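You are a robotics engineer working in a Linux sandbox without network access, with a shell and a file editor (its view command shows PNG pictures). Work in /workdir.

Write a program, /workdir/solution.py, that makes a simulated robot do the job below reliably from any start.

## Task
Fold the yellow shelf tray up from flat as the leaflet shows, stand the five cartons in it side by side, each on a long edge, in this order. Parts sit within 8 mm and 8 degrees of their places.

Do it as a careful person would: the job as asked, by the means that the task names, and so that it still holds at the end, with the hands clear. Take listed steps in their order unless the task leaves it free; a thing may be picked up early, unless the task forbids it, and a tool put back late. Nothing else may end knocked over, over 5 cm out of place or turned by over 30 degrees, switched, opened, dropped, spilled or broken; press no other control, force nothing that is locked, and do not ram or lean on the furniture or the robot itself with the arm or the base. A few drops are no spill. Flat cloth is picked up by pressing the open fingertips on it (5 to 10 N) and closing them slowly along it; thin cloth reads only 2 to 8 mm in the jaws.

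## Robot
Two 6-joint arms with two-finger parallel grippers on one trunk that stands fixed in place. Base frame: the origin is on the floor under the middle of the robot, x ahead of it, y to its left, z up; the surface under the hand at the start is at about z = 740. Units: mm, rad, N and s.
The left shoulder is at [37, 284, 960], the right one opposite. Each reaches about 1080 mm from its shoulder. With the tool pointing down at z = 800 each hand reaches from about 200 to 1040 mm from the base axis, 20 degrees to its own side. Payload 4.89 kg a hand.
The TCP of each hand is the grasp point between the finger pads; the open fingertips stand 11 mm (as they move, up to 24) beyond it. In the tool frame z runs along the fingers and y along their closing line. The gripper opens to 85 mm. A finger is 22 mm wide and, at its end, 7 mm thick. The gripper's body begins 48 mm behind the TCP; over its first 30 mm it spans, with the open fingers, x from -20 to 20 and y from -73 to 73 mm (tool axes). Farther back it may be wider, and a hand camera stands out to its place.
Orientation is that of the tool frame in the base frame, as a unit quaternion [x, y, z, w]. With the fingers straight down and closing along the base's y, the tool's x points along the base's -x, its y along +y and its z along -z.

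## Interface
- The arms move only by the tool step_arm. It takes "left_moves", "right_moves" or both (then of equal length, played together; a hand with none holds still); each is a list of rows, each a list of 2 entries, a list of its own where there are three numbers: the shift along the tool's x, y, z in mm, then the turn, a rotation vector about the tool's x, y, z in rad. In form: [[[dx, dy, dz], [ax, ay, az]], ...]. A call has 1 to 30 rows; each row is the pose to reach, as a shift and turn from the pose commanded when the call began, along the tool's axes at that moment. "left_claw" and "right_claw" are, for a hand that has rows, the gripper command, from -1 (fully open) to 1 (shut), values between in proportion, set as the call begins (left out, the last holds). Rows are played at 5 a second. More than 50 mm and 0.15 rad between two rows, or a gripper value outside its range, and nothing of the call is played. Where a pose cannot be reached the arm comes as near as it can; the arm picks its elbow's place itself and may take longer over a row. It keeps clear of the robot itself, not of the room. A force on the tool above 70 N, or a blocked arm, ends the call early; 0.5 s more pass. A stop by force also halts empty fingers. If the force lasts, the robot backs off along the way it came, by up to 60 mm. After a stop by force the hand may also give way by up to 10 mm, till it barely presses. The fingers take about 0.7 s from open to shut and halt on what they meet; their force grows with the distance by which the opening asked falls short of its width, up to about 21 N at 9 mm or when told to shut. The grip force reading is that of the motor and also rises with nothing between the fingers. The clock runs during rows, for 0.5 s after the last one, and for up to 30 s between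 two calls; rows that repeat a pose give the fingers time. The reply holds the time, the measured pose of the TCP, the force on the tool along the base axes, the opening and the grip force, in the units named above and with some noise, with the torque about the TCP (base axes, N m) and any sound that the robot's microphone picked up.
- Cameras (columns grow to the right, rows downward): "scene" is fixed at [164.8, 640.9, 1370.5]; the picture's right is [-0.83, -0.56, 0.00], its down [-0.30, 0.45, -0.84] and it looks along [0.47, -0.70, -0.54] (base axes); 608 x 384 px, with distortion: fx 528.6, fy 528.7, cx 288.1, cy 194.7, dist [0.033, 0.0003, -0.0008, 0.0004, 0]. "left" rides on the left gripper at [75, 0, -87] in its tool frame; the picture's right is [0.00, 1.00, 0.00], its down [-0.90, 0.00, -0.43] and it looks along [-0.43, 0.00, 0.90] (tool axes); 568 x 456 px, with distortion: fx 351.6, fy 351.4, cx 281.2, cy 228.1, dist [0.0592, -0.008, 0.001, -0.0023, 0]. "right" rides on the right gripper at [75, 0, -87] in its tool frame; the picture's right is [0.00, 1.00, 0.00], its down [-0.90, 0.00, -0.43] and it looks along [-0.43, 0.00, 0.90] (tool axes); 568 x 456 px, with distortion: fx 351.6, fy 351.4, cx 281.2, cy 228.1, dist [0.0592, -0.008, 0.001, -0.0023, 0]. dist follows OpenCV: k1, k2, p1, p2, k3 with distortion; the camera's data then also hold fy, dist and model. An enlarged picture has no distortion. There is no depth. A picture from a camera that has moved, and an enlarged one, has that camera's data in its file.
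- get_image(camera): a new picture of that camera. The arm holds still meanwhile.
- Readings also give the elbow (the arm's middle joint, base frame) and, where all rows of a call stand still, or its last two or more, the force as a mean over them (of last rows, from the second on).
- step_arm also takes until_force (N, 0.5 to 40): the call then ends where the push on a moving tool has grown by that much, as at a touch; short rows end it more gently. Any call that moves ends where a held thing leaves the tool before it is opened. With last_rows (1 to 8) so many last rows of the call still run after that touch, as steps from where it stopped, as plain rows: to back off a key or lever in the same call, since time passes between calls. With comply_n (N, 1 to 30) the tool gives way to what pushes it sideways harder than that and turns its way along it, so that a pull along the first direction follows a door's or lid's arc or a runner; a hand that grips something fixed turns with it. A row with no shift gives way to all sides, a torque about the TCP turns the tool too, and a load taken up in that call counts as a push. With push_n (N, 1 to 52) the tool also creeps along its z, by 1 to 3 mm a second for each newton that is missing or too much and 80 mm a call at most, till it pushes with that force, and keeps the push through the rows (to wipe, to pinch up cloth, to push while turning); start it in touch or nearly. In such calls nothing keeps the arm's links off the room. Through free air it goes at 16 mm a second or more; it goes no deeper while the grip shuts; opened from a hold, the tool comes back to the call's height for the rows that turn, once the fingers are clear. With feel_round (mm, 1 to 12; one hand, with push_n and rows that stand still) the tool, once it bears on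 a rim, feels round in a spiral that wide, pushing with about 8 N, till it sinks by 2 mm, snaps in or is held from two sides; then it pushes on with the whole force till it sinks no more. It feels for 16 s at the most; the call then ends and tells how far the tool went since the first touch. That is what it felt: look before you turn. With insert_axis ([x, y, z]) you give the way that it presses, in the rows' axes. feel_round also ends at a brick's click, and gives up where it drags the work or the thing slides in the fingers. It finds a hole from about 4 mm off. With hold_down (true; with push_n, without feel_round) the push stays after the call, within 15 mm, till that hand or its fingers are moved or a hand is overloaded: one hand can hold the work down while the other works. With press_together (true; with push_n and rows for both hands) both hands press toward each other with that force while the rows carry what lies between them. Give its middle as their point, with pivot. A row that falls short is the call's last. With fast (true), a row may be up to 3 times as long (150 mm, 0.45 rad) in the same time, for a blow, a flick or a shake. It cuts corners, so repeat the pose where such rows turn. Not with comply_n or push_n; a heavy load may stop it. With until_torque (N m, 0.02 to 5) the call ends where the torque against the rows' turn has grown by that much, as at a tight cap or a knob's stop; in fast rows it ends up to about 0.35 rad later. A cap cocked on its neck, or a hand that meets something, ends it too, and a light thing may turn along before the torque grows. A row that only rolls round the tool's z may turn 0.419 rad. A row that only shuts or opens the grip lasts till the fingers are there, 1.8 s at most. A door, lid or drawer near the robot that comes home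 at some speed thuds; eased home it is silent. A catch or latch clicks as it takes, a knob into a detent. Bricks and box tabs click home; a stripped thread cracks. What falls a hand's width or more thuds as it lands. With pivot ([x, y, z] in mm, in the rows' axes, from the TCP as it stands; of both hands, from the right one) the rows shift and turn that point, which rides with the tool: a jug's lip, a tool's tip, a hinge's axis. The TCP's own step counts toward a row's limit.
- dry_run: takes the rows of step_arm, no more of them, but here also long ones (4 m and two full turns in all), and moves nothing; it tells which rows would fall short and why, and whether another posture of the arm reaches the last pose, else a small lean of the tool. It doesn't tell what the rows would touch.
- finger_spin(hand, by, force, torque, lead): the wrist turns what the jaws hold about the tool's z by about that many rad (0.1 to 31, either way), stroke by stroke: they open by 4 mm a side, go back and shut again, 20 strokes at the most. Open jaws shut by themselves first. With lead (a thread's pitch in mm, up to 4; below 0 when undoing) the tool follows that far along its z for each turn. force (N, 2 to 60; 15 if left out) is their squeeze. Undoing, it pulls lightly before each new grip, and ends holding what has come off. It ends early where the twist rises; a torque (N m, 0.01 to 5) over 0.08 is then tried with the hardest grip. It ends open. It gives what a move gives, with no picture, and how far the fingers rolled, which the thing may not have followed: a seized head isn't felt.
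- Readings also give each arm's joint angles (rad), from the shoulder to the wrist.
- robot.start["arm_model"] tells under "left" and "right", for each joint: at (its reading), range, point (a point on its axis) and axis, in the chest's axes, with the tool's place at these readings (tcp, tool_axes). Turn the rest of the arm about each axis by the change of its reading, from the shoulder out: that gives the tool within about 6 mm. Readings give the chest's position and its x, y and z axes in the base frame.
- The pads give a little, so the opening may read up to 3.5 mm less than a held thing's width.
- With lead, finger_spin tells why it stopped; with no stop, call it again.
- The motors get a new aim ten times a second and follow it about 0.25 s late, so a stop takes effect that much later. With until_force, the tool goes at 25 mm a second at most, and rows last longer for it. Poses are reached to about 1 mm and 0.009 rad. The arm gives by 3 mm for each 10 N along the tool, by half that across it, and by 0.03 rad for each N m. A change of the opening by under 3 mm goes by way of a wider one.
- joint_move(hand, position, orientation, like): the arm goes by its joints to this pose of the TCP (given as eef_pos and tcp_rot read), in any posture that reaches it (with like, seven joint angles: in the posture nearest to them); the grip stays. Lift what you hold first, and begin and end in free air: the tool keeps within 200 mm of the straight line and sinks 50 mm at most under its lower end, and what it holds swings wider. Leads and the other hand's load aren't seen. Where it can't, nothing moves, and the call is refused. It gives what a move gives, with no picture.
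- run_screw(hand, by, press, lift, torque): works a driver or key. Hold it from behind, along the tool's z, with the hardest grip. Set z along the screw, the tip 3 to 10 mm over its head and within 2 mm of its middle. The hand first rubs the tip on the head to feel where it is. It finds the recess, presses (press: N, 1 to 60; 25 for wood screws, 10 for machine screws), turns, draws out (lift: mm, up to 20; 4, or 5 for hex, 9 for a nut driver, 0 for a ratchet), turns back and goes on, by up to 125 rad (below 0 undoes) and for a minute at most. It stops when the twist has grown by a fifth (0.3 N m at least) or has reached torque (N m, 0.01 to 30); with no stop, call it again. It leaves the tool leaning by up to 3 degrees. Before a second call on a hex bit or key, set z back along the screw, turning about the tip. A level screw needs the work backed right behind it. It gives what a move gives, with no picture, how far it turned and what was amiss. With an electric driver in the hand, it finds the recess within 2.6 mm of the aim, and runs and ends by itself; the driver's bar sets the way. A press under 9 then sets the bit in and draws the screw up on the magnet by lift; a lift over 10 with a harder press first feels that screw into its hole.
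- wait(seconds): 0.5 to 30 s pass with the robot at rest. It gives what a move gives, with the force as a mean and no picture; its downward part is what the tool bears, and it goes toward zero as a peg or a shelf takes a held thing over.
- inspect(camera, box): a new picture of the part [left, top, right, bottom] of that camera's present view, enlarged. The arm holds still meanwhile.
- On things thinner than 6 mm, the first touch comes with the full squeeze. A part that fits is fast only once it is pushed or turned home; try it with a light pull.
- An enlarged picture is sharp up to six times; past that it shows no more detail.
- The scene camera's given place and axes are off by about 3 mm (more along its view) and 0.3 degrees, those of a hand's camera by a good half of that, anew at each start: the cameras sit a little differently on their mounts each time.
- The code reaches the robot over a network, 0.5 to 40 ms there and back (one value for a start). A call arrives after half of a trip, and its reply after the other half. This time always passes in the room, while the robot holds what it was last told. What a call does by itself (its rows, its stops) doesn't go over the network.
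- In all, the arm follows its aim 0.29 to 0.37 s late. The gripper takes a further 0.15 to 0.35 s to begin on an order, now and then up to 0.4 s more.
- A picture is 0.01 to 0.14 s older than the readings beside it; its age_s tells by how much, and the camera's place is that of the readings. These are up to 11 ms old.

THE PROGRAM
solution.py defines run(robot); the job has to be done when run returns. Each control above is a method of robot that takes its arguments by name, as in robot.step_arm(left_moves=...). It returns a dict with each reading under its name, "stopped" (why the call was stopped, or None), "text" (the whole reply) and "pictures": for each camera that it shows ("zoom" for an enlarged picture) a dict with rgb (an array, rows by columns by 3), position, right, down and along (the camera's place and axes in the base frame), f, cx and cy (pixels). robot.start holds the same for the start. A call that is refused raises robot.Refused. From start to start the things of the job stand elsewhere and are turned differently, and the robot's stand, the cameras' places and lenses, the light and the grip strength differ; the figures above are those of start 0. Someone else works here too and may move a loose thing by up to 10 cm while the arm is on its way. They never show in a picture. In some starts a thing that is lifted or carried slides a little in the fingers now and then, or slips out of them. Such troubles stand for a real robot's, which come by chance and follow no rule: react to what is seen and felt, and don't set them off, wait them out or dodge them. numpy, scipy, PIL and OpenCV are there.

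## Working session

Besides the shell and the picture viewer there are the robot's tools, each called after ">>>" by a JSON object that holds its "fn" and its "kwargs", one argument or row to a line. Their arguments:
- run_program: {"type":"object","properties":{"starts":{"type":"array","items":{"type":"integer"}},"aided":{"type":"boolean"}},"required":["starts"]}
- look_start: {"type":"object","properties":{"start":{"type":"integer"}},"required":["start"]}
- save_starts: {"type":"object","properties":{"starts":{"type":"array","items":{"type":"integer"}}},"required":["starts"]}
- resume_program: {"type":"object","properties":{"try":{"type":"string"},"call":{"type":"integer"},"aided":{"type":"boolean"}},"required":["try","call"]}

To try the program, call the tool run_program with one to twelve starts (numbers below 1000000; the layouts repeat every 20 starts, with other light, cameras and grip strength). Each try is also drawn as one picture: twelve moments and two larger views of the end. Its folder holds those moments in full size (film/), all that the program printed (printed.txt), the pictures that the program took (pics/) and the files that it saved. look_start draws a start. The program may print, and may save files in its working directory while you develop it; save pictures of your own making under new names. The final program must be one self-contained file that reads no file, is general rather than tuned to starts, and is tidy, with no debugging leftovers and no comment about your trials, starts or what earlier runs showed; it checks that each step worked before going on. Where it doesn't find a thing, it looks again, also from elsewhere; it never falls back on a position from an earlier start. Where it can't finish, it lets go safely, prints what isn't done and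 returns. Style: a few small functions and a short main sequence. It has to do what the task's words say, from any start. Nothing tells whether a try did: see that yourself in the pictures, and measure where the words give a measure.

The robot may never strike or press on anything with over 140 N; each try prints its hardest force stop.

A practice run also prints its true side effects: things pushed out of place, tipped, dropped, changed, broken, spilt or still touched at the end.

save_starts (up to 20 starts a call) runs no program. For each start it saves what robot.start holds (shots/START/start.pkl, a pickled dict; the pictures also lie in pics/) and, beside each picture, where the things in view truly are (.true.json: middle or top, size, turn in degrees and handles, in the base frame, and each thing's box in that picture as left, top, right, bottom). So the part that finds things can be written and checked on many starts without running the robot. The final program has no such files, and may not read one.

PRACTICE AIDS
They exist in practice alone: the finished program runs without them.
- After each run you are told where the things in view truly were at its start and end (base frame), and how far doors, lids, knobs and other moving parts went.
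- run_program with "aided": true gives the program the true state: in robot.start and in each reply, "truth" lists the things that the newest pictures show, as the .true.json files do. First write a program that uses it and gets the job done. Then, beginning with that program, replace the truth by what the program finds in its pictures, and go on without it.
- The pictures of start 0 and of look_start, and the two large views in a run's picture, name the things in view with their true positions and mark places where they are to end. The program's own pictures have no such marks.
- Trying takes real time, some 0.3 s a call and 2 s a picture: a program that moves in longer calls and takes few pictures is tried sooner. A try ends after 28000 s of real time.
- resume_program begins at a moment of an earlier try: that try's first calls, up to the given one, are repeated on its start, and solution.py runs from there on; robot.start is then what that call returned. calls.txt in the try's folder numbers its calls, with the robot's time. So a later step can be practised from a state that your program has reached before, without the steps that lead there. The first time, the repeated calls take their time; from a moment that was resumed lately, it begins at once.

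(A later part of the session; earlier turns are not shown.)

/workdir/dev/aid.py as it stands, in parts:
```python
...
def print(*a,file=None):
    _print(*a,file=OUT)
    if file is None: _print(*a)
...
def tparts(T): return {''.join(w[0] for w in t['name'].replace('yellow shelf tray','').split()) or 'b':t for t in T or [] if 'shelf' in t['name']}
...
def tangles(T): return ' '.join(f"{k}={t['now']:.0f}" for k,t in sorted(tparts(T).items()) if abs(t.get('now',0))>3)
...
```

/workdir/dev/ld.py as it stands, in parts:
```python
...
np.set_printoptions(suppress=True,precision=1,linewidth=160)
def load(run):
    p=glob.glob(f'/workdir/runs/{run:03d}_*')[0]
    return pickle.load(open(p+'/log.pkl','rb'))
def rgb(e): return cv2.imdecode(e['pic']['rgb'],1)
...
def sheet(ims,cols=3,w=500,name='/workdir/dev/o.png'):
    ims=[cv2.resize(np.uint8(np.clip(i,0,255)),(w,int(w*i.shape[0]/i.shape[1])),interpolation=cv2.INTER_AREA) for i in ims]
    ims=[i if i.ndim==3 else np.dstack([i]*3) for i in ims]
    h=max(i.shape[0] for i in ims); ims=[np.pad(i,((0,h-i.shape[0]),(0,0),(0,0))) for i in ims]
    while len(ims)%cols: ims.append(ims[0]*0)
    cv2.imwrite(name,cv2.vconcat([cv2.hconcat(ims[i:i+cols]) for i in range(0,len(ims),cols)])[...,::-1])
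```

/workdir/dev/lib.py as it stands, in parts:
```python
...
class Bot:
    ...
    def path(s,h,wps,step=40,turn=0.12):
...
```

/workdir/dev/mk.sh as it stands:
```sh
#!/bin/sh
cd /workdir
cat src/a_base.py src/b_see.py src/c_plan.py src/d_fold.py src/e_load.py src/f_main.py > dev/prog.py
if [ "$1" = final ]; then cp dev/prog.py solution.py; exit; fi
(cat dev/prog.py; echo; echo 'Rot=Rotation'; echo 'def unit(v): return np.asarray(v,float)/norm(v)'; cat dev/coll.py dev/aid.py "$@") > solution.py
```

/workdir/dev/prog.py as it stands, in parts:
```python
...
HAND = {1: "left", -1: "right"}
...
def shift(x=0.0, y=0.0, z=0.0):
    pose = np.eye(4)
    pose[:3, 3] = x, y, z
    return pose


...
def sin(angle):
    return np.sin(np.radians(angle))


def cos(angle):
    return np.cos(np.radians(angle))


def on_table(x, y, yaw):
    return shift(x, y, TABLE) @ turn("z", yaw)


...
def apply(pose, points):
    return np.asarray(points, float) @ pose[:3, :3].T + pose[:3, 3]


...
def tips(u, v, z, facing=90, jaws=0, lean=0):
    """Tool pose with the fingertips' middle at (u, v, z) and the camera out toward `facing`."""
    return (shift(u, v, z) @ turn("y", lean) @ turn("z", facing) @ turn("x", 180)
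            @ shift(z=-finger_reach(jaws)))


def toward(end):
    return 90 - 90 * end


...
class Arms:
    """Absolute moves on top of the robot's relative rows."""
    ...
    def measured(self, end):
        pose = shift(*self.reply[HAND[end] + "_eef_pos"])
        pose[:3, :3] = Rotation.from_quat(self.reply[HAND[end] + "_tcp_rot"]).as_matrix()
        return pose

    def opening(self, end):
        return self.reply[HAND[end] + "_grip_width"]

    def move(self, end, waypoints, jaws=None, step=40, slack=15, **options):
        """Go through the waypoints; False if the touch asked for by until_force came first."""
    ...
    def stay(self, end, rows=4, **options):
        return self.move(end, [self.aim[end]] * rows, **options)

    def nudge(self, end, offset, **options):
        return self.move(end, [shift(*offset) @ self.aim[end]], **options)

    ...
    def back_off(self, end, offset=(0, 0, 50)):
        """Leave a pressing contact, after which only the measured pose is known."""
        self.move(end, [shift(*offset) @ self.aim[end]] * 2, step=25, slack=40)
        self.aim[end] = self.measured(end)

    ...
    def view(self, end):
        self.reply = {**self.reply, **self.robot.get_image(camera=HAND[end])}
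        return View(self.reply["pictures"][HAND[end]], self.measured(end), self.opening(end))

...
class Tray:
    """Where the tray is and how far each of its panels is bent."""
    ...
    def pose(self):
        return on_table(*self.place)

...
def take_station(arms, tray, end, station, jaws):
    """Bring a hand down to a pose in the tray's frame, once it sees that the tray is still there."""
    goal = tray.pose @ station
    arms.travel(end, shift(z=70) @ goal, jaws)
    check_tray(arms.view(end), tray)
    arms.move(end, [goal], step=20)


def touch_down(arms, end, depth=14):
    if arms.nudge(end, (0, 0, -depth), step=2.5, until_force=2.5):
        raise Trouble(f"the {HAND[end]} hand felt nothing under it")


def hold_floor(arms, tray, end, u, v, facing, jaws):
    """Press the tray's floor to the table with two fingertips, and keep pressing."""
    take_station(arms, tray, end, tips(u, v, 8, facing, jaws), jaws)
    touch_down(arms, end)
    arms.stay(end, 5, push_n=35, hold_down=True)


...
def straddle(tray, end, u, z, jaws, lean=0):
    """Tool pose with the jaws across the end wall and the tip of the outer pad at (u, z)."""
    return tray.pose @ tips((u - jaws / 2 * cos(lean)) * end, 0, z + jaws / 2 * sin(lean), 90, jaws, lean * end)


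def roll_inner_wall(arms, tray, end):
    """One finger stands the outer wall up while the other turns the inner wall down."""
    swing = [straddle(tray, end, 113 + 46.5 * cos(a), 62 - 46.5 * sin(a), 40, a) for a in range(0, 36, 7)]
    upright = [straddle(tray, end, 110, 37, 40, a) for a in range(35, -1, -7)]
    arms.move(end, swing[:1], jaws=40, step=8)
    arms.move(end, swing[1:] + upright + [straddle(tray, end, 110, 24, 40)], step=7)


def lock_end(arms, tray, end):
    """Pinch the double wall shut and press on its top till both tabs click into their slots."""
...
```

```bash
cd /workdir; grep -n "def end_wall" -A48 dev/lib.py | cut -c1-220
```

```text
172:def end_wall(b,F,h):
173-    e=1 if h=='left' else -1; R=tool(F,e*np.pi/2); R2=tool(F,0)
174-    hold_across(b,F,h,F.p(e*231,0,24+8),R)
175-    peel(b,h,F,(e*214.5,0),(e,0),R,6,55)
176-    follow(b,h,F,[(e*232,0,2)],R,step=20)
177-    for pts in ([(211,2),(205,10),(197,19),(185,25),(161,30)],[(152,42),(141,51)],[(127,58),(112,62)]):
178-        follow(b,h,F,[(e*(u+11),0,z) for u,z in pts],R);ang(b,st(b,h,F),e)
179-    follow(b,h,F,[(e*121,0,62)],R2);ang(b,'spun',e)
180-    C=np.array([113,62.]); w=40
181-    O=lambda th: C+(w+6.5)*np.array([np.cos(np.radians(th)),-np.sin(np.radians(th))])
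182-    b.play({h:b.path(h,[die(F,e,O(0),0,w)],step=8)},{h:claw(w)});ang(b,'open',e)
183-    for wp in ([(O(t),t) for t in (7,14,21,28,35)],[((110,37),35)],[((110,37),t) for t in (28,21,14,7,0)],[((110,24),0)]):
184-        b.play({h:b.path(h,[die(F,e,o,t,w) for o,t in wp],step=7)});ang(b,st(b,h,F),e)
185-    for w2,z in ((30,22),(21,12),(13,12),(6,12)):
186-        b.play({h:b.path(h,[die(F,e,(109.5 if w2>6 else 108.5,z),0,w2)],step=3)},{h:claw(w2) if w2>9 else 1});ang(b,st(b,h,F),e)
187-    b.play({h:[b.cmd[h]]*10},push_n=22);ang(b,st(b,h,F),e)
188-    b.play({h:[b.cmd[h]]*3},{h:claw(22)})
189-    lift_off(b,h,np.array([0,0,60]))
190-    b.go(h,F.p(e*102,0,24+60),R2,claw=1)
191-    b.go(h,F.p(e*102,0,24+48),step=2.5,until_force=3)
192-    b.play({h:[b.cmd[h]]*6},push_n=10);ang(b,st(b,h,F),e)
193-    lift_off(b,h)
194-    lift_off(b,OTHER[h])
195-def sounds(b): return [l for l in b.last['text'].split('\n') if 'sound' in l.lower() or 'click' in l.lower()]
196-def carry(b,F,G,h,s=1):
197-    e=1 if h=='left' else -1; psi=-e*np.pi/2
198-    travel(b,{h:(F.p(0,s*57,30+tipz(0)-10),tool(F,psi)),OTHER[h]:(np.array([500,-e*330,990.]),down())},{h:claw(40)},top=740+140)
199-    b.play({h:[b.cmd[h]]*4},{h:1}); print('grip',st(b,h,F))
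200-    b.play({h:b.path(h,[(b.cmd[h][0]+[0,0,4],None),(G.p(0,s*57,48),tool(G,psi)),(G.p(0,s*57,44),None)],step=25,turn=.08)}); print(st(b,h,G))
201-    b.play({h:[b.cmd[h]]*4},{h:claw(40)})
202-    b.go(h,b.cmd[h][0]+[0,0,70])
203-def start(robot):
204-    b=Bot(robot)
205-    for k in b.cmd:
206-        p,R=b.cmd[k]; b.cmd[k]=(p,down(np.arctan2(-R[0,1],R[1,1])))
207-    return b,frame_of(show(b,'start'))
208-def zoom(b,h,P,half=60):
209-    c=b.pic(h); d=np.asarray(P)-c['position']; x=c['cx']+c['f']*(d@c['right'])/(d@c['along']); y=c['cy']+c['f']*(d@c['down'])/(d@c['along'])
210-    b.r.inspect(camera=h,box=[int(x-half),int(y-half*.5),int(x+half),int(y+half*.5)])
211-
212-def things(b,cams,name):
213-    out={}
214-    for c in cams:
215-        b.pic(c)
216-        for t in b.last2['truth']:
217-            if t['name']==name: out[tuple(t['centre'])]=t
218-    return list(out.values())
219-def put_carton(b,h,t,k,depth=18):
220-    e=1 if h=='left' else -1
```

```bash
cd /workdir; python3 - <<'E'
import re
s=open('dev/ld.py').read()
s=s.replace("def load(run):\n    p=glob.glob(f'/workdir/runs/{run:03d}_*')[0]","def load(run,start='*'):\n    p=glob.glob(f'/workdir/runs/{run:03d}_start{start}')[0]")
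open('dev/ld.py','w').write(s)
E
python3 - <<'E'
import sys; sys.path.insert(0,'/workdir/dev')
from ld import *
L=load(28,20)
for i,e in enumerate(L):
    if 370<e['clock']<460: print(i,e['label'],e['up'],e['end'],round(e['clock']))
es=[e for e in L if 385<e['clock']<456]
sheet([rgb(e) for e in es][:4],2,560)
E
for s in 28 32; do echo == $s; grep -E "raise_end|roll_inner" runs/028_start$s/trace.txt | cut -c1-150 | sed 's/fold_end.*p=/ p=/' ; grep " tray " runs/028_start$s/dev.txt | cut -c1-40 | head -14 | tr '\n' ';'; done
```

```text
32 find_tray find_tray -1 374
33 take_station hold_floor -1 379
34 take_station peel 1 388
35 find_tray find_tray -1 454
36 find_tray find_tray -1 455
37 find_cartons make_room 1 455
== 28
415 left travel/take_station/peel/raise_end p=[731.8 259.9 100.5] f=[0.4, 0.0, -0.3] w=0.2 c=0
417 left take_station/peel/raise_end/ p=[731.4 258.1  30.4] f=[0.1, 0.5, -0.7] w=0.2 c=0
418 left touch_down/peel/raise_end p=[730.8 258.9  23.9] f=[-0.4, 0.5, 2.5] w=0.2 c=0
419 left peel/raise_end/ p=[730.2 256.6  23.7] f=[1.8, 9.1, 0.6] w=0.2 c=0
421 left lift_edge/peel/raise_end p=[730.2 256.6  23.7] f=[1.2, 6.2, 1.9] w=0.2 c=0
424 left lift_edge/peel/raise_end/ p=[726.9 242.4  66.6] f=[2.9, 1.5, 0.3] w=0.2 c=0
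429 left back_off/peel/raise_end/ p=[732.5 271.4  56.9] f=[0.4, 0.4, 0.2] w=0.2 c=0
430 left peel/raise_end/ p=[730.6 255.   27.7] f=[0.4, 9.2, 1.9] w=0.2 c=0
432 left lift_edge/peel/raise_end p=[731.3 255.3  26.8] f=[-1.0, 4.9, 0.8] w=0.2 c=0
435 left lift_edge/peel/raise_end/ p=[728.3 244.   54.5] f=[0.9, 1.8, -0.1] w=0.2 c=0
443 left raise_end/ p=[707.9 150.9  86.4] f=[-0.1, 0.1, 0.4] w=0.2 c=0
444 left roll_inner_wall/ p=[712.3 168.1  84.2] f=[-0.3, -0.3, 0.0] w=40.2 c=0
448 left roll_inner_wall/ p=[703.5 121.2  48.4] f=[2.3, 5.8, 5.6] w=41.2 c=0
522 right travel/take_station/peel/raise_end p=[ 664.1 -130.3  101.9] f=[-0.4, -0.4, 0.7] w=0.0 c=2
524 right take_station/peel/raise_end/ p=[ 662.5 -130.5   33.2] f=[-0.1, -0.3, 0.6] w=0.0 c=2
526 right touch_down/peel/raise_end p=[ 662.5 -130.7   23.9] f=[-0.3, -1.1, 1.1] w=0.0 c=2
527 right peel/raise_end/ p=[ 662.6 -124.6   23.9] f=[-1.1, -0.7, 1.9] w=0.0 c=2
529 right lift_edge/peel/raise_end p=[ 662.4 -121.6   23.9] f=[-2.1, -5.6, 3.0] w=0.0 c=2
532 right lift_edge/peel/raise_end/ p=[ 662.5 -106.8   65.8] f=[0.1, -2.4, 0.8] w=0.0 c=2
536 right back_off/peel/raise_end/ p=[ 662.2 -135.4   57.2] f=[-0.2, -0.2, 0.7] w=0.0 c=2
538 right peel/raise_end/ p=[ 662.9 -124.2   27.5] f=[1.1, 0.4, 0.5] w=0.0 c=2
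540 right lift_edge/peel/raise_end p=[ 663.3 -120.2   27.1] f=[0.2, -2.7, 0.7] w=0.0 c=2
542 right lift_edge/peel/raise_end/ p=[ 663.2 -108.5   55.2] f=[1.1, -1.7, -0.6] w=0.0 c=2
550 right raise_end/ p=[663.6 -18.8  86.3] f=[1.0, -0.4, 1.1] w=0.0 c=2
552 right roll_inner_wall/ p=[662.9 -36.6  84.8] f=[0.0, -0.6, 0.5] w=40.1 c=2
556 right roll_inner_wall/ p=[663.7  13.   46.3] f=[0.3, 1.0, 1.3] w=40.1 c=2
10 tray [518.5  52.1  42.4] err [-0.5 -2;84 tray [518.8  52.1  42.2] err [-0.2 -2;111 tray [621.3  41.1  83.8] err [ 1.3 -;176 tray [622.5  41.6  83.6] err [-0.5 -;270 tray [624.   42.1  84. ] err [ 0.  -;369 tray [624.3  42.9  83.8] err [ 0.3 -;396 tray [682.8  32.9  77.8] err [-0.2 -;479 tray [684.   33.1  78.1] err [ 0.  -;506 tray [664.  102.4  89.8] err [ 0.  -;587 tray [665.5 102.1  89.5] err [ 0.5 -;638 tray [663.3 102.9  89.7] err [-1.7 -;670 tray [663.3 102.9  89.7] err [-1.7 -;701 tray [663.5 102.6  89.7] err [-1.5 -;734 tray [663.5 102.9  89.6] err [-1.5 -;== 32
402 left travel/take_station/peel/raise_end p=[601.   96.8 102.4] f=[0.0, -0.4, 0.1] w=0.0 c=0
404 left take_station/peel/raise_end/ p=[601.3  95.1  32.6] f=[0.2, 0.0, 0.5] w=0.0 c=0
406 left touch_down/peel/raise_end p=[600.4  95.   23.9] f=[2.0, -1.0, 2.4] w=0.0 c=0
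407 left peel/raise_end/ p=[602.1  90.3  23.7] f=[-2.2, 2.5, 2.9] w=0.0 c=0
409 left lift_edge/peel/raise_end p=[603.3  88.   23.8] f=[-2.1, 6.0, 2.8] w=0.0 c=0
411 left lift_edge/peel/raise_end/ p=[609.1  75.   65.9] f=[-1.5, 2.6, 0.9] w=0.0 c=0
416 left back_off/peel/raise_end/ p=[597.  102.3  57.5] f=[0.1, 0.3, -0.2] w=0.0 c=0
418 left peel/raise_end/ p=[603.2  89.5  26. ] f=[1.1, 0.0, 0.3] w=0.0 c=0
420 left lift_edge/peel/raise_end p=[604.   87.6  26.1] f=[-1.5, 3.8, -0.4] w=0.0 c=0
422 left lift_edge/peel/raise_end/ p=[608.4  78.   53.8] f=[-2.1, 2.4, 0.5] w=0.0 c=0
430 left raise_end/ p=[647.   -5.7  86.9] f=[-0.2, 0.4, 0.8] w=0.0 c=0
431 left roll_inner_wall/ p=[640.7  11.8  84.8] f=[-1.1, 0.2, 0.3] w=39.9 c=0
436 left roll_inner_wall/ p=[660.9 -33.1  45.5] f=[-0.3, -0.7, 1.9] w=39.9 c=0
509 right travel/take_station/peel/raise_end p=[ 715.3 -250.8  103.9] f=[-0.1, 0.7, 0.5] w=0.0 c=2
511 right take_station/peel/raise_end/ p=[ 716.5 -249.3   31.5] f=[-0.6, 0.6, -0.1] w=0.0 c=2
513 right touch_down/peel/raise_end p=[ 716.5 -251.    25.9] f=[1.1, -0.3, 1.1] w=0.0 c=2
514 right peel/raise_end/ p=[ 715.8 -244.5   26. ] f=[0.6, 0.0, 0.1] w=0.0 c=2
516 right lift_edge/peel/raise_end p=[ 716.3 -233.9   26.5] f=[0.8, 0.2, -0.1] w=0.0 c=2
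518 right lift_edge/peel/raise_end/ p=[ 715.7 -193.9   69. ] f=[-0.2, -0.7, 0.1] w=0.0 c=2
523 right back_off/peel/raise_end/ p=[ 715.6 -223.6   61. ] f=[0.3, 0.3, -0.5] w=0.0 c=2
524 right peel/raise_end/ p=[ 716.8 -245.5   27.7] f=[-0.4, 0.6, -0.4] w=0.0 c=2
526 right lift_edge/peel/raise_end p=[ 716.5 -238.    27.3] f=[0.2, 0.3, -0.1] w=0.0 c=2
529 right lift_edge/peel/raise_end/ p=[ 717.6 -209.2   55.6] f=[0.7, -0.3, 0.2] w=0.0 c=2
537 right raise_end/ p=[ 716.9 -144.2   85.7] f=[-0.9, 0.4, -0.9] w=0.0 c=2
538 right roll_inner_wall/ p=[ 717.8 -163.6   84.8] f=[-1.2, -0.2, -0.2] w=40.1 c=2
543 right roll_inner_wall/ p=[ 717.5 -113.2   46.7] f=[0.0, 0.1, -0.1] w=40.1 c=2
598 right travel/take_station/peel/raise_end p=[ 717.3 -254.4  101.2] f=[0.8, -0.2, -0.1] w=0.0 c=2
600 right take_station/peel/raise_end/ p=[ 717.5 -254.1   31.5] f=[-0.4, 0.5, -0.5] w=0.0 c=2
601 right touch_down/peel/raise_end p=[ 717.8 -254.3   24. ] f=[-0.1, 0.4, 0.7] w=0.0 c=2
602 right peel/raise_end/ p=[ 718.1 -252.6   24. ] f=[-1.4, -12.9, 3.4] w=0.0 c=2
604 right lift_edge/peel/raise_end p=[ 718.1 -252.7   24. ] f=[0.4, -6.2, 1.4] w=0.0 c=2
607 right lift_edge/peel/raise_end/ p=[ 718.6 -237.7   65.7] f=[0.1, -2.6, 1.5] w=0.0 c=2
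612 right back_off/peel/raise_end/ p=[ 718.5 -266.    58.4] f=[0.0, 0.2, -0.6] w=0.0 c=2
613 right peel/raise_end/ p=[ 716.4 -251.7   25.4] f=[-1.4, -8.1, 2.1] w=0.0 c=2
615 right lift_edge/peel/raise_end p=[ 716.5 -251.9   25.3] f=[-1.0, -4.3, 1.0] w=0.0 c=2
617 right lift_edge/peel/raise_end/ p=[ 716.4 -239.9   52.7] f=[-0.2, -2.2, 0.3] w=0.0 c=2
625 right raise_end/ p=[ 718.5 -145.2   86.2] f=[-1.0, 0.0, 1.2] w=0.0 c=2
627 right roll_inner_wall/ p=[ 718.  -165.6   84.4] f=[0.0, -0.3, -0.2] w=40.0 c=2
631 right roll_inner_wall/ p=[ 718.7 -115.7   46.6] f=[-0.8, -0.9, 2.0] w=40.0 c=2
10 tray [768.9 -41.7  39.3] err [ 3.9  1;82 tray [769.7 -42.7  38.9] err [ 2.7  0;107 tray [681.7 -84.7  90.4] err [1.7 1.;173 tray [684.2 -85.2  90.7] err [1.2 2.;266 tray [685.2 -85.   90.9] err [1.2 2.;360 tray [686.7 -86.   90.7] err [0.7 2.;385 tray [ 696.7 -115.7  114. ] err [0.7;466 tray [ 697.7 -115.   114.1] err [ 0.;492 tray [716.9 -23.5  90.2] err [0.9 2.;575 tray [718.7 -24.7  89.9] err [1.7 2.;660 tray [720.9 -25.2  89.7] err [1.9 2.;the tray is not where it was;
```

View /workdir/dev/o.png

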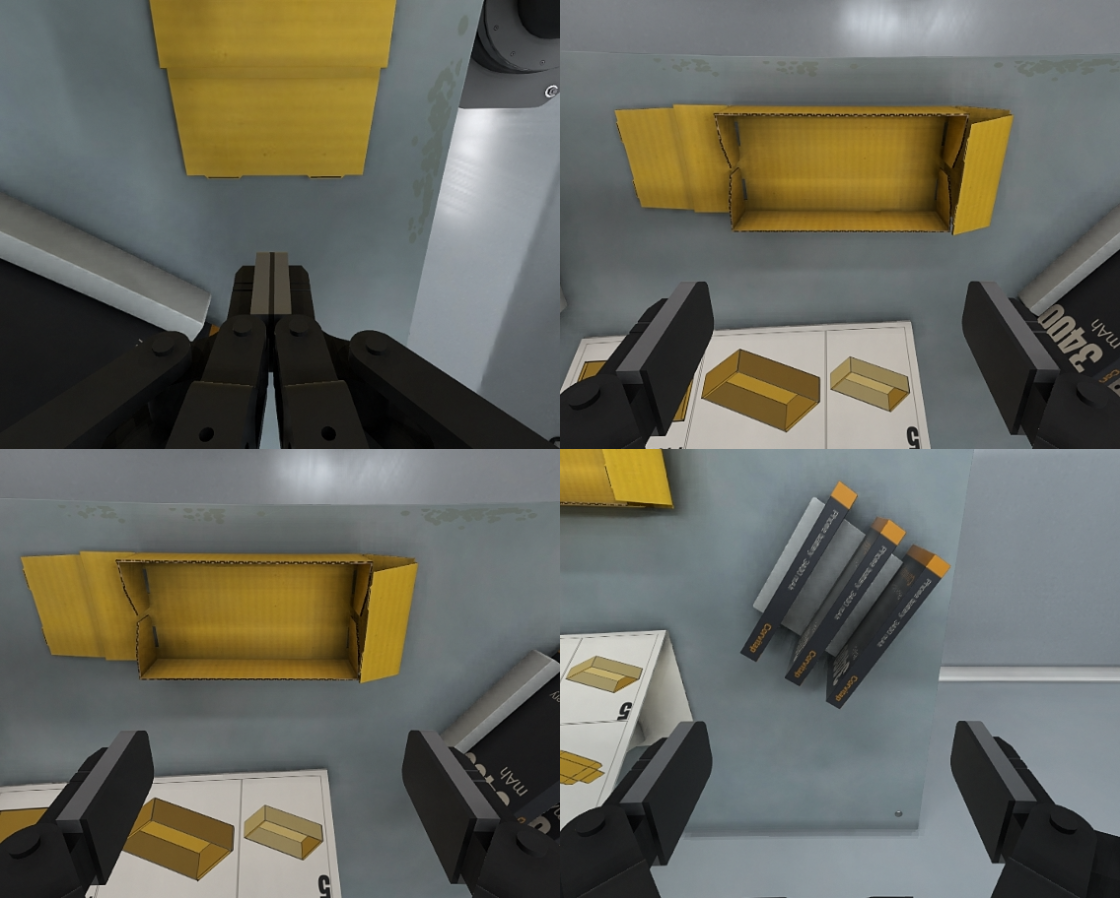

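```bash
cd /workdir; for s in 28 32; do echo == $s; grep -E "lock_end" runs/028_start$s/trace.txt | cut -c1-150 | sed 's/lock_end.*p=/ p=/' | awk '{print}' | head -30; done; awk '$1>=440 && $1<=512' runs/028_start32/trace.txt | grep right | cut -c1-130; grep -iE "wall top|inner wall|outer wall" runs/028_start20/printed.txt | head
```

```text
== 28
451 left  p=[703.7 127.1  47.4] f=[1.2, 5.1, 4.1] w=29.6 c=0
453 left  p=[704.1 130.8  40.3] f=[1.5, 6.1, 5.9] w=22.4 c=0
455 left  p=[704.8 133.6  38.6] f=[1.2, 5.6, 6.2] w=17.8 c=0
456 left  p=[705.7 139.   39.4] f=[0.5, 8.0, 6.6] w=6.7 c=0
459 left  p=[705.8 138.9  39.4] f=[-2.5, 9.2, 17.3] w=6.7 c=0
461 left  p=[706.1 138.6  39.5] f=[0.4, -0.1, 0.6] w=22.0 c=0
463 left back_off/ p=[705.3 135.7  91.9] f=[-0.6, 0.6, 0.0] w=22.0 c=0
465 left  p=[705.3 133.1  85.2] f=[-0.6, 0.2, 0.4] w=0.1 c=0
466 left touch_down/ p=[704.  133.6  78.1] f=[0.5, -0.4, 0.3] w=0.1 c=2
468 left  p=[703.9 132.7  75.8] f=[-3.0, -0.9, 11.4] w=0.1 c=2
470 left back_off/ p=[704.  133.2 120.5] f=[0.2, 0.0, -0.4] w=0.1 c=2
557 right  p=[663.5   8.   44.5] f=[-1.4, 1.7, -0.1] w=30.3 c=2
560 right  p=[663.5   4.4  37. ] f=[0.3, 2.9, 0.9] w=22.0 c=2
562 right  p=[663.4   2.4  38.2] f=[-0.5, 7.3, 4.6] w=15.3 c=2
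563 right  p=[663.3  -1.8  37.9] f=[2.4, 6.7, 6.0] w=6.5 c=2
565 right  p=[663.3  -1.9  37.8] f=[-3.1, 4.5, 20.0] w=6.5 c=2
568 right  p=[663.6  -2.1  37.9] f=[-0.6, -0.6, 0.3] w=22.0 c=2
569 right back_off/ p=[663.3  -2.5  89. ] f=[-0.5, -0.7, -0.5] w=22.4 c=2
571 right  p=[663.6   0.4  84.9] f=[-0.1, -0.1, 1.1] w=0.0 c=2
572 right touch_down/ p=[664.4   0.1  77.9] f=[-0.2, -0.3, 2.2] w=0.0 c=4
574 right  p=[664.4  -0.2  77.6] f=[-2.5, -0.2, 11.7] w=0.0 c=4
576 right back_off/ p=[664.4   0.7 121.6] f=[0.9, 0.3, -0.3] w=0.0 c=4
== 32
437 left  p=[658.4 -29.6  44.6] f=[0.2, -1.9, -0.4] w=30.6 c=0
438 left  p=[656.9 -26.1  37.9] f=[1.1, -1.3, 1.4] w=21.8 c=0
440 left  p=[656.3 -25.   38.3] f=[6.5, -7.3, 4.0] w=15.9 c=0
441 left  p=[654.2 -20.9  38.3] f=[4.4, -5.8, 7.8] w=6.5 c=0
444 left  p=[654.5 -20.8  37.6] f=[0.2, -2.4, 20.0] w=6.5 c=0
446 left  p=[654.7 -21.3  37.2] f=[0.5, 1.0, 0.3] w=21.5 c=0
448 left back_off/ p=[652.8 -18.8  88.5] f=[0.0, -0.3, 0.6] w=21.5 c=0
449 left  p=[655.2 -22.4  84.4] f=[0.0, 0.4, 0.0] w=0.2 c=0
451 left touch_down/ p=[655.5 -23.6  77.8] f=[-0.2, 0.4, 1.8] w=0.2 c=2
453 left  p=[655.8 -24.   77.4] f=[-2.5, -0.1, 13.5] w=0.2 c=2
454 left back_off/ p=[655.5 -22.3 122. ] f=[0.6, 0.4, -0.7] w=0.2 c=2
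544 right  p=[ 717.4 -117.7   45.5] f=[0.4, -0.4, -0.9] w=30.1 c=2
545 right  p=[ 717.9 -123.2   38.3] f=[0.4, -0.4, -0.7] w=20.7 c=2
547 right  p=[ 717.2 -127.3   36. ] f=[0.3, 0.5, 0.1] w=12.6 c=2
548 right  p=[ 717.5 -130.5   36.8] f=[1.6, -1.3, 1.1] w=2.2 c=2
550 right  p=[ 717.4 -130.    34.8] f=[-3.7, -3.0, 20.3] w=2.2 c=2
553 right  p=[ 717.7 -130.5   35.1] f=[-0.4, 0.6, -0.8] w=22.0 c=2
555 right back_off/ p=[ 718.3 -129.7   85.4] f=[0.5, -0.3, 0.0] w=22.0 c=2
557 right  p=[ 717.7 -125.6   84.3] f=[-0.2, -1.1, -0.2] w=0.1 c=2
559 right touch_down/ p=[ 717.8 -126.1   70.8] f=[0.1, 0.4, -0.1] w=0.1 c=2
632 right  p=[ 719.5 -120.3   45.7] f=[-1.0, -2.4, 3.5] w=31.1 c=2
634 right  p=[ 719.5 -125.    39.2] f=[0.4, -2.2, 4.0] w=21.8 c=2
635 right  p=[ 719.4 -127.7   38. ] f=[-1.5, -0.3, 7.2] w=17.4 c=2
637 right  p=[ 719.1 -132.8   38.5] f=[0.8, -5.0, 5.4] w=6.5 c=2
639 right  p=[ 719.2 -132.7   38.5] f=[-2.2, -5.6, 18.9] w=6.5 c=2
642 right  p=[ 719.4 -133.3   38.2] f=[-0.1, 0.8, -0.3] w=22.6 c=2
643 right back_off/ p=[ 718.8 -130.8   89.6] f=[-0.4, 0.1, 0.2] w=22.6 c=2
645 right  p=[ 718.1 -127.6   85.1] f=[0.2, 0.7, -0.1] w=0.3 c=2
646 right touch_down/ p=[ 718.3 -127.8   78.2] f=[-0.8, 0.8, 0.9] w=0.3 c=4
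648 right  p=[ 718.5 -127.    76.6] f=[-2.2, 0.1, 10.1] w=0.3 c=4
457 right back_off/fold_end/next_fold/run p=[ 722.  -172.2   73.4] f=[-0.3, -0.4, 0.3] w=34.7 c=2
463 right travel/hover/find_tray/find_tray p=[ 722.4 -171.2  158.8] f=[-0.1, 0.0, -0.4] w=34.7 c=2
466 right travel/hover/find_tray/find_tray p=[ 677.2 -124.4  271.6] f=[0.8, -0.4, -0.5] w=84.8 c=2
471 right travel/hover/find_cartons/make_room p=[ 707.3 -412.8  381.4] f=[0.1, -0.2, 0.2] w=84.8 c=2
477 right travel/take_station/carry_tray/make_room p=[ 646.3 -138.   114.4] f=[0.9, 0.0, -1.0] w=39.8 c=2
479 right take_station/carry_tray/make_room/next_fold p=[ 647.4 -138.4   44.9] f=[0.8, -0.3, 0.7] w=39.8 c=2
481 right grip/carry_tray/make_room p=[ 647.3 -138.4   43.9] f=[-0.8, -0.9, 0.0] w=2.4 c=2
485 right carry_tray/make_room/next_fold/run p=[660.8 -24.3  46.7] f=[-0.3, -0.2, -0.2] w=2.4 c=2
487 right carry_tray/make_room/next_fold p=[660.8 -24.3  46.7] f=[0.0, 0.2, 0.0] w=39.9 c=2
488 right travel/hover/find_tray/find_tray p=[661.5 -22.3 161.1] f=[-0.1, -0.8, 0.3] w=39.9 c=2
492 right travel/hover/find_tray/find_tray p=[695.9 -24.5 271.2] f=[-0.3, 0.3, 0.1] w=84.8 c=2
496 right travel/hover/park/fold_end p=[ 707.1 -409.2  381. ] f=[0.2, 0.6, -0.9] w=84.8 c=2
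509 right travel/take_station/peel/raise_end p=[ 715.3 -250.8  103.9] f=[-0.1, 0.7, 0.5] w=0.0 c=2
511 right take_station/peel/raise_end/fold_end p=[ 716.5 -249.3   31.5] f=[-0.6, 0.6, -0.1] w=0.0 c=2
```

```bash
cd /workdir; awk '{print}' runs/028_start20/calls.txt | grep -nE " (37[0-9]|4[0-2][0-9])\.[0-9] s|^ *[0-9]+ +(37[0-9]|4[0-2][0-9])" | cut -c1-150 | head -30; head -3 runs/028_start20/calls.txt | cut -c1-200; sed -n 1,58p dev/coll.py | cut -c1-160 | head -30
```

```text
174:174 370.7 s step_arm
175:175 374.2 s step_arm
176:176 374.2 s get_image
177:177 379.2 s step_arm
178:178 379.2 s get_image
189:189 400.6 s wait
190:190 401.9 s step_arm
191:191 403.3 s step_arm
192:192 405.1 s step_arm
193:193 407.6 s step_arm
194:194 415.1 s step_arm
195:195 416.4 s step_arm
196:196 417.6 s step_arm
197:197 421.9 s step_arm
198:198 423.4 s step_arm
199:199 424.2 s step_arm
200:200 425.7 s step_arm
201:201 426.5 s step_arm
202:202 428.4 s step_arm
203:203 429.5 s step_arm
1 2.1 s step_arm
2 4.8 s step_arm
3 4.8 s get_image
from scipy.spatial.distance import cdist as _cdist
def _seg(a,b,r,step=None):
    a,b=np.array(a,float),np.array(b,float); n=max(2,int(np.linalg.norm(b-a)/(step or r*.7))+2)
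    return np.c_[np.linspace(a,b,n),np.full(n,r)]
_G={}
def grip_spheres(w):
    w=int(round(min(max(w,0),85)/5)*5)
    if w in _G: return _G[w]
    a=np.arcsin((w/2-5.7)/57.5); Fp=np.array([13.2+57.5*np.sin(a),-77.5+57.5*np.cos(a)]); Cp=Fp+[18,-6.5]
    d=np.radians(40)-a; K=np.array([30.6+31.5*np.cos(d)+3.76*np.sin(d),-83.5+31.5*np.sin(d)-3.76*np.cos(d)])
    tip=Fp[1]+44.3; S=[]
    for s in (1,-1):
        for x in (-7.5,0,7.5):
            S.append(_seg((x,s*(w/2+3.5),tip-3.5),(x,s*(w/2+3.5),tip-36),3.7,4))
            S.append(_seg((x*.6,s*(w/2+9),tip-10),(x*.6,s*(w/2+9),tip-40),4.2,4))
            for A,B in ((Fp,Cp),(Cp,K),(K,(30.6,-83.5))): S.append(_seg((x,s*A[0],A[1]),(x,s*B[0],B[1]),6.5,6))
            S.append(_seg((x*1.75,s*Fp[0],Fp[1]),(x*1.75,s*13.2,-77.5),6.5,6))
        S.append(_seg((0,s*10,-62),(0,s*30,-95),13))
        S.append(_seg((-44,s*7,-94),(-44,s*7,-110),13))
    S+= [_seg((0,0,-130),(0,0,-200),39,12),np.array([[81,0,-99,20.]]),_seg((40,0,-122),(70,0,-108),7)]
    S+= [np.array([[27*np.cos(t),27*np.sin(t),-113,12] for t in np.arange(0,6.28,.5)])]
    _G[w]=np.vstack(S); return _G[w]
def arm_fk(M,q):
    T=np.eye(4); P=[];A=[]
    for i in range(7):
        p=T[:3,:3]@M['point'][i]+T[:3,3]; a=T[:3,:3]@M['axis'][i]; P.append(p);A.append(a)
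        if i==2: continue
        R=Rot.from_rotvec(a*(q[i]-M['at'][i])).as_matrix(); D=np.eye(4); D[:3,:3]=R; D[:3,3]=p-R@p; T=D@T
    o=np.array([0,0,960.])
    return np.array(P)+o,np.array(A),T[:3,:3]@M['tcp']+T[:3,3]+o,T[:3,:3]@np.array(M['tool_axes']).T
```

```bash
cd /workdir; cat > dev/x0.py <<'E'

def tt(arms,end,label,tray):
    aim=dict(arms.aim); v=arms.view(end); arms.aim=aim; p=apply(inv(tray.pose),arms.measured(end)[:3,3]); P=tparts(v.truth)
    print(label,p,arms.reply[HAND[end]+'_wrist_force'],'w',arms.opening(end),'c',arms.clicks,P['b']['centre'][:2] if 'b' in P else '',' '.join(a for a in tangles(v.truth).split() if a[1:3] in ('iw','ow','wt')))
E
cat > dev/x2.py <<'E'
def _run(robot):
    arms,tray=Arms(robot),Tray(); tray.place=np.array([536.8,-52.9,90.1]); tray.walls={1:90,-1:90}; tray.ears={k:90 for k in tray.ears}
    end=1; tt(arms,end,'start',tray)
    for jaws, z in ((30, 24), (21, 24), (13, 26), (3, 28)):
        arms.move(end, [straddle(tray, end, 109.2, z, max(jaws,6))] * 2, jaws=jaws, step=4); tt(arms,end,f'j{jaws}',tray)
    for z in (22,16,10,6):
        arms.move(end, [straddle(tray, end, 109.2, z, 6)], step=2); tt(arms,end,f'z{z}',tray)
    arms.stay(end, 3, jaws=22); tt(arms,end,'open',tray)
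    arms.back_off(end, (0, 0, 60)); tt(arms,end,'up',tray)
E
dev/mk.sh dev/x0.py dev/x2.py
```

```text
(no output)
```

>>> {"fn": "resume_program", "kwargs": {
  "try": "028_start20",
  "call": 197,
  "aided": true
}}

```text
start 20: the program crashed; ended at 439 s after 16 calls; force stops 0; side effects: st tray is still touched; st tray right side is still touched; st tray right inner is still touched; picture: runs/029_start20/film.png
truly, at the start (base frame, mm): yellow shelf tray middle [591.0, -38.0, 741.0], turned 103.0 degrees; sealed battery carton middle [718.0, 324.0, 800.0], turned -33.0 degrees; sealed battery carton middle [687.0, 277.0, 800.0], turned -33.0 degrees; sealed battery carton middle [657.0, 231.0, 800.0], turned -33.0 degrees; sealed battery carton middle [648.0, -410.0, 800.0], turned -2.0 degrees; sealed battery carton middle [646.0, -466.0, 800.0], turned -2.0 degrees; carton comb middle [647.0, -438.0, 755.0], turned -92.0 degrees; yellow shelf tray right inner wall middle [548.0, 147.0, 741.0], turned to -0.0 degrees (shut 90.0, open 0.0); yellow shelf tray right wall top middle [554.0, 120.0, 741.0], turned to -0.0 degrees (shut 90.0, open 0.0); carton comb middle [687.0, 277.0, 755.0], turned -123.0 degrees; yellow shelf tray right outer wall middle [560.0, 92.0, 741.0], turned to 0.0 degrees (shut 90.0, open 0.0); yellow shelf tray left inner wall middle [635.0, -224.0, 741.0], turned to -0.0 degrees (shut 90.0, open 0.0); yellow shelf tray right front ear middle [639.0, 106.0, 741.0], turned to 0.0 degrees (shut 90.0, open 0.0); leaflet middle [854.0, -164.0, 873.0], turned -86.0 degrees; yellow shelf tray left wall top middle [628.0, -196.0, 741.0], turned to -0.0 degrees (shut 90.0, open 0.0); yellow shelf tray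 right back ear middle [484.0, 69.0, 741.0], turned to 0.0 degrees (shut 90.0, open 0.0)
truly, at the end (base frame, mm): yellow shelf tray middle [538.0, -51.0, 741.0], turned 91.0 degrees; sealed battery carton middle [718.0, 324.0, 800.0], turned -33.0 degrees; sealed battery carton middle [687.0, 277.0, 800.0], turned -33.0 degrees; sealed battery carton middle [657.0, 231.0, 800.0], turned -33.0 degrees; sealed battery carton middle [648.0, -410.0, 800.0], turned -2.0 degrees; sealed battery carton middle [646.0, -466.0, 800.0], turned -2.0 degrees; yellow shelf tray right wall top middle [537.0, 55.0, 793.0], turned to 86.7 degrees (shut 90.0, open 0.0); yellow shelf tray right inner wall middle [537.0, 46.0, 768.0], turned to 80.5 degrees (shut 90.0, open 0.0); yellow shelf tray right outer wall middle [537.0, 57.0, 767.0], turned to 89.8 degrees (shut 90.0, open 0.0); yellow shelf tray right back ear middle [506.0, 54.0, 765.0], turned to 89.5 degrees (shut 90.0, open 0.0); yellow shelf tray left front ear middle [570.0, -156.0, 765.0], turned to 88.9 degrees (shut 90.0, open 0.0); yellow shelf tray left back ear middle [508.0, -156.0, 765.0], turned to 92.3 degrees (shut 90.0, open 0.0); yellow shelf tray left outer wall middle [539.0, -185.0, 741.0], turned to 0.1 degrees (shut 90.0, open 0.0); yellow shelf tray front wall middle [593.0, -50.0, 767.0], turned to 90.5 degrees (shut 90.0, open 0.0); yellow shelf tray back wall middle [483.0, -52.0, 767.0], turned to 89.8 degrees (shut 90.0, open 0.0); yellow shelf tray left wall top middle [540.0, -213.0, 741.0], turned to 0.3 degrees (shut 90.0, open 0.0)
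truly, parts that move: yellow shelf tray right inner wall turns from 90 (shut) to 0 (open) degrees: -0 at the start, -0 to 80.5 on the way, 80.5 at the end; yellow shelf tray right wall top turns from 90 (shut) to 0 (open) degrees: -0 at the start, -0 to 103.6 on the way, 86.7 at the end; yellow shelf tray right outer wall turns from 90 (shut) to 0 (open) degrees: 0 at the start, 0 to 90.5 on the way, 89.8 at the end; yellow shelf tray left inner wall turns from 90 (shut) to 0 (open) degrees: -0 at the start, -0 to -0 on the way, 0 at the end; yellow shelf tray right front ear turns from 90 (shut) to 0 (open) degrees: 0 at the start, -52 to 156.4 on the way, 89.5 at the end; yellow shelf tray left wall top turns from 90 (shut) to 0 (open) degrees: -0 at the start, -0 to 0.4 on the way, 0.3 at the end; yellow shelf tray right back ear turns from 90 (shut) to 0 (open) degrees: 0 at the start, -38.6 to 154.3 on the way, 89.5 at the end; yellow shelf tray left outer wall turns from 90 (shut) to 0 (open) degrees: 0 at the start, 0 to 0.2 on the way, 0.1 at the end
start [89.8  0.3 49.1] [0.0, 6.3, 6.0] w 41.3 c 0 [538.0, -51.0] riw=21 row=90 rwt=104
j30 [94.6 -0.2 47.5] [0.9, 6.9, 7.1] w 31.8 c 0 [538.0, -51.0] riw=32 row=90 rwt=104
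j21 [99.  -0.2 47.9] [-0.8, 8.0, 5.1] w 22.9 c 0 [538.0, -51.0] riw=46 row=90 rwt=103
j13 [102.8  -0.5  48.1] [0.8, 3.6, 0.2] w 16.1 c 0 [538.0, -51.0] riw=58 row=90 rwt=102
j3 [104.9  -0.2  48.9] [2.4, 2.2, -3.6] w 13.4 c 0 [538.0, -51.0] riw=74 row=89 rwt=92
z22 [105.   -0.3  48.9] [-1.5, 3.2, 10.9] w 13.5 c 0 [538.0, -51.0] riw=76 row=89 rwt=91
z16 [105.1  -0.3  48.9] [-4.2, 4.9, 24.4] w 13.5 c 0 [538.0, -51.0] riw=77 row=89 rwt=90
z10 [104.7  -0.4  48.9] [-7.9, 6.3, 39.6] w 13.5 c 0 [538.0, -51.0] riw=80 row=90 rwt=87
Traceback (most recent call last):
  File "solution.py", line 1022, in run
    try: _run(robot)
         ~~~~^^^^^^^
  File "solution.py", line 1047, in _run
    arms.move(end, [straddle(tray, end, 109.2, z, 6)], step=2); tt(arms,end,f'z{z}',tray)
    ~~~~~~~~~^^^^^^^^^^^^^^^^^^^^^^^^^^^^^^^^^^^^^^^^^^^^^^^^^
  File "solution.py", line 1013, in _m
    r=_move(self,end,waypoints,jaws,step,slack,**o)
  File "solution.py", line 142, in move
    raise Trouble(f"the {HAND[end]} hand was held up ({stop or 'it fell short'})")
<run_path>.Trouble: the left hand was held up (it fell short)
```

```bash
cd /workdir; cat > dev/x2.py <<'E'
def _run(robot):
    arms,tray=Arms(robot),Tray(); tray.place=np.array([536.8,-52.9,90.1]); tray.walls={1:90,-1:90}; tray.ears={k:90 for k in tray.ears}
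    arms.home={1:on_table(687,277,180),-1:on_table(647,-438,180)}
    end=1
    hold_floor(arms, tray, -end, -62 * end, 0, toward(-end), 35)
    at = lambda u, z, facing=toward(-end): tray.pose@tips((u + 11) * end, 0, z, facing)
    take_station(arms, tray, end, tips(231.5*end,0,8,toward(-end)), jaws=0)
    touch_down(arms, end); outward=tray.pose[:3,0]*end
    arms.nudge(end, -6.5 * outward)
    push = dict(push_n=6, insert_axis=(-outward @ arms.aim[end][:3, :3]).round(3).tolist())
    arms.stay(end, 6, **push); tt(arms,end,'pressed',tray)
    arc = [107 * (outward * cos(angle + 3) + (0, 0, sin(angle))) for angle in np.linspace(0, 50, 16)]
    arms.move(end, [shift(*point - arc[0]) @ arms.aim[end] for point in arc[1:]], **push); tt(arms,end,'lifted',tray)
    robot.wait(seconds=3)
    arms.back_off(end, 55 * outward - (0, 0, 55)); tt(arms,end,'let go',tray)
    arms.move(end,[at(215,15)],step=15); tt(arms,end,'low',tray)
    for a in range(20,61,10):
        arms.move(end,[at(107.7+105*cos(a),107*sin(a)-20)],step=7); tt(arms,end,a,tray)
    for u,z in ((140,72),(120,70),(108,70),(102,69),(96,67),(85,60),(112,62)):
        arms.move(end,[at(u,z)],step=7); tt(arms,end,(u,z),tray)
    arms.move(end,[at(110,62,90)],step=7); tt(arms,end,'spun',tray)
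    roll_inner_wall(arms,tray,end); tt(arms,end,'rolled',tray)
    lock_end(arms,tray,end); tt(arms,end,'locked',tray)
    arms.back_off(-end)
E
dev/mk.sh dev/x0.py dev/x2.py
```

```text
(no output)
```

>>> {"fn": "resume_program", "kwargs": {
  "try": "028_start20",
  "call": 176,
  "aided": true
}}

```text
start 20: the program crashed; ended at 449 s after 57 calls; force stops 0; side effects: st tray is still touched; picture: runs/030_start20/film.png
truly, at the start (base frame, mm): yellow shelf tray middle [591.0, -38.0, 741.0], turned 103.0 degrees; sealed battery carton middle [718.0, 324.0, 800.0], turned -33.0 degrees; sealed battery carton middle [687.0, 277.0, 800.0], turned -33.0 degrees; sealed battery carton middle [657.0, 231.0, 800.0], turned -33.0 degrees; sealed battery carton middle [648.0, -410.0, 800.0], turned -2.0 degrees; sealed battery carton middle [646.0, -466.0, 800.0], turned -2.0 degrees; carton comb middle [647.0, -438.0, 755.0], turned -92.0 degrees; yellow shelf tray right inner wall middle [548.0, 147.0, 741.0], turned to -0.0 degrees (shut 90.0, open 0.0); yellow shelf tray right wall top middle [554.0, 120.0, 741.0], turned to -0.0 degrees (shut 90.0, open 0.0); carton comb middle [687.0, 277.0, 755.0], turned -123.0 degrees; yellow shelf tray right outer wall middle [560.0, 92.0, 741.0], turned to 0.0 degrees (shut 90.0, open 0.0); yellow shelf tray left inner wall middle [635.0, -224.0, 741.0], turned to -0.0 degrees (shut 90.0, open 0.0); yellow shelf tray right front ear middle [639.0, 106.0, 741.0], turned to 0.0 degrees (shut 90.0, open 0.0); leaflet middle [854.0, -164.0, 873.0], turned -86.0 degrees; yellow shelf tray left wall top middle [628.0, -196.0, 741.0], turned to -0.0 degrees (shut 90.0, open 0.0); yellow shelf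 tray right back ear middle [484.0, 69.0, 741.0], turned to 0.0 degrees (shut 90.0, open 0.0)
truly, at the end (base frame, mm): yellow shelf tray middle [538.0, -51.0, 741.0], turned 91.0 degrees; sealed battery carton middle [718.0, 324.0, 800.0], turned -33.0 degrees; sealed battery carton middle [687.0, 277.0, 800.0], turned -33.0 degrees; sealed battery carton middle [657.0, 231.0, 800.0], turned -33.0 degrees; sealed battery carton middle [648.0, -410.0, 800.0], turned -2.0 degrees; sealed battery carton middle [646.0, -466.0, 800.0], turned -2.0 degrees; yellow shelf tray left back ear middle [508.0, -155.0, 765.0], turned to 92.3 degrees (shut 90.0, open 0.0); yellow shelf tray left front ear middle [570.0, -156.0, 765.0], turned to 88.8 degrees (shut 90.0, open 0.0); yellow shelf tray right back ear middle [506.0, 54.0, 765.0], turned to 91.5 degrees (shut 90.0, open 0.0); yellow shelf tray right front ear middle [567.0, 55.0, 765.0], turned to 91.6 degrees (shut 90.0, open 0.0); yellow shelf tray left outer wall middle [540.0, -185.0, 741.0], turned to 0.1 degrees (shut 90.0, open 0.0); yellow shelf tray right outer wall middle [536.0, 83.0, 741.0], turned to 0.4 degrees (shut 90.0, open 0.0); yellow shelf tray back wall middle [483.0, -51.0, 767.0], turned to 90.2 degrees (shut 90.0, open 0.0); yellow shelf tray front wall middle [592.0, -50.0, 767.0], turned to 91.8 degrees (shut 90.0, open 0.0); yellow shelf tray right wall top middle [536.0, 112.0, 741.0], turned to -0.3 degrees (shut 90.0, open 0.0); yellow shelf tray left wall top middle [540.0, -213.0, 741.0], turned to 0.3 degrees (shut 90.0, open 0.0)
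truly, parts that move: yellow shelf tray right inner wall turns from 90 (shut) to 0 (open) degrees: -0 at the start, -0.4 to -0 on the way, -0.4 at the end; yellow shelf tray right wall top turns from 90 (shut) to 0 (open) degrees: -0 at the start, -0.3 to -0 on the way, -0.3 at the end; yellow shelf tray right outer wall turns from 90 (shut) to 0 (open) degrees: 0 at the start, 0 to 0.5 on the way, 0.4 at the end; yellow shelf tray left inner wall turns from 90 (shut) to 0 (open) degrees: -0 at the start, -0 to -0 on the way, 0 at the end; yellow shelf tray right front ear turns from 90 (shut) to 0 (open) degrees: 0 at the start, -52 to 156.4 on the way, 91.6 at the end; yellow shelf tray left wall top turns from 90 (shut) to 0 (open) degrees: -0 at the start, -0 to 0.4 on the way, 0.3 at the end; yellow shelf tray right back ear turns from 90 (shut) to 0 (open) degrees: 0 at the start, -38.6 to 154.3 on the way, 91.5 at the end; yellow shelf tray left outer wall turns from 90 (shut) to 0 (open) degrees: 0 at the start, 0 to 0.2 on the way, 0.1 at the end
pressed [227.8   0.3  24.3] [0.4, 6.0, 0.1] w 0.2 c 0 [537.0, -51.0] 
lifted [177.7   0.5 105.6] [0.6, 0.1, 0.5] w 0.2 c 0 [537.0, -51.0] 
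let go [232.7   0.7  51. ] [-0.4, 0.5, -0.1] w 0.2 c 0 [537.0, -51.0] 
low [226.5   0.3  38.8] [0.1, -0.8, -0.2] w 0.2 c 0 [537.0, -51.0] 
20 [218.4  -0.4  40.7] [0.1, 0.1, -0.3] w 0.2 c 0 [537.0, -51.0] 
30 [209.8  -0.1  57.3] [0.2, 0.1, 0.4] w 0.2 c 0 [537.0, -51.0] 
40 [199.1  -0.5  72.7] [0.3, -0.3, -0.3] w 0.2 c 0 [537.0, -51.0] 
50 [187.1  -0.4  86. ] [0.1, -0.6, 0.8] w 0.2 c 0 [537.0, -51.0] 
60 [170.9  -0.1  96.4] [-0.1, 1.0, -0.7] w 0.2 c 0 [537.0, -51.0] 
(140, 72) [151.   -0.3  95.6] [-0.4, 0.0, -0.7] w 0.2 c 0 [538.0, -51.0] 
(120, 70) [131.   -0.2  94. ] [-0.7, 1.0, 0.1] w 0.2 c 0 [538.0, -51.0] 
(108, 70) [119.1  -0.3  93.7] [-0.7, 0.4, -0.3] w 0.2 c 0 [538.0, -51.0] 
(102, 69) [112.8  -0.6  93.3] [0.4, -0.6, 0.3] w 0.2 c 0 [538.0, -51.0] 
(96, 67) [107.4  -0.4  91. ] [-0.3, 1.0, 0.5] w 0.2 c 0 [538.0, -51.0] 
(85, 60) [95.8  0.6 84. ] [0.6, -0.7, -0.7] w 0.2 c 0 [538.0, -51.0] 
(112, 62) [123.7  -0.9  86.1] [-0.2, 1.3, -0.6] w 0.2 c 0 [538.0, -51.0] 
spun [121.3  -0.1  85.7] [0.0, 0.0, -0.4] w 0.2 c 0 [538.0, -51.0] 
rolled [89.8 -0.2 46.7] [-0.1, 0.5, -0.3] w 40.1 c 0 [538.0, -51.0] 
Traceback (most recent call last):
  File "solution.py", line 1022, in run
    try: _run(robot)
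         ~~~~^^^^^^^
  File "solution.py", line 1063, in _run
    lock_end(arms,tray,end); tt(arms,end,'locked',tray)
    ~~~~~~~~^^^^^^^^^^^^^^^
  File "solution.py", line 722, in lock_end
    touch_down(arms, end)
    ~~~~~~~~~~^^^^^^^^^^^
  File "solution.py", line 606, in touch_down
    raise Trouble(f"the {HAND[end]} hand felt nothing under it")
<run_path>.Trouble: the left hand felt nothing under it
```

```bash
cd /workdir; cat > dev/x0.py <<'E'

def tt(arms,end,label,tray,mean=False):
    if mean: arms.reply={**arms.reply,**arms.robot.wait(seconds=0.6)}
    f=np.array(arms.reply[HAND[end]+'_wrist_force'])@tray.pose[:3,:3]
    aim=dict(arms.aim); v=arms.view(end); arms.aim=aim; p=apply(inv(tray.pose),arms.measured(end)[:3,3]); P=tparts(v.truth)
    print(label,p,f,'w',arms.opening(end),'c',arms.clicks,' '.join(f"{k}={t['now']:.1f}" for k,t in sorted(P.items()) if k[1:] in ('iw','ow','wt') and abs(t['now'])>0.35))
E
cat > dev/x2.py <<'E'
def _run(robot):
    arms,tray=Arms(robot),Tray(); tray.place=np.array([536.8,-52.9,90.1]); tray.walls={1:90,-1:90}; tray.ears={k:90 for k in tray.ears}
    arms.home={1:on_table(687,277,180),-1:on_table(647,-438,180)}
    end=1
    hold_floor(arms, tray, -end, -62 * end, 0, toward(-end), 35)
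    at = lambda u, z, facing=toward(-end): tray.pose@tips((u + 11) * end, 0, z, facing)
    take_station(arms, tray, end, tips(231.5*end,0,8,toward(-end)), jaws=0)
    touch_down(arms, end); outward=tray.pose[:3,0]*end; tt(arms,end,'touch',tray,1)
    arms.nudge(end, -6.5 * outward-(0,0,0.8)); tt(arms,end,'nudge',tray,1)
    push = dict(push_n=8, insert_axis=(-outward @ arms.aim[end][:3, :3]).round(3).tolist())
    arms.stay(end, 6, **push); tt(arms,end,'pressed',tray,1)
    for dz in (1,1,1,1,2,2,3,4,5,5,5,5,5,5):
        arms.move(end,[shift(z=dz*k/3)@arms.aim[end] for k in (1,2,3)],**push); tt(arms,end,dz,tray,1)
E
dev/mk.sh dev/x0.py dev/x2.py
```

```text
(no output)
```

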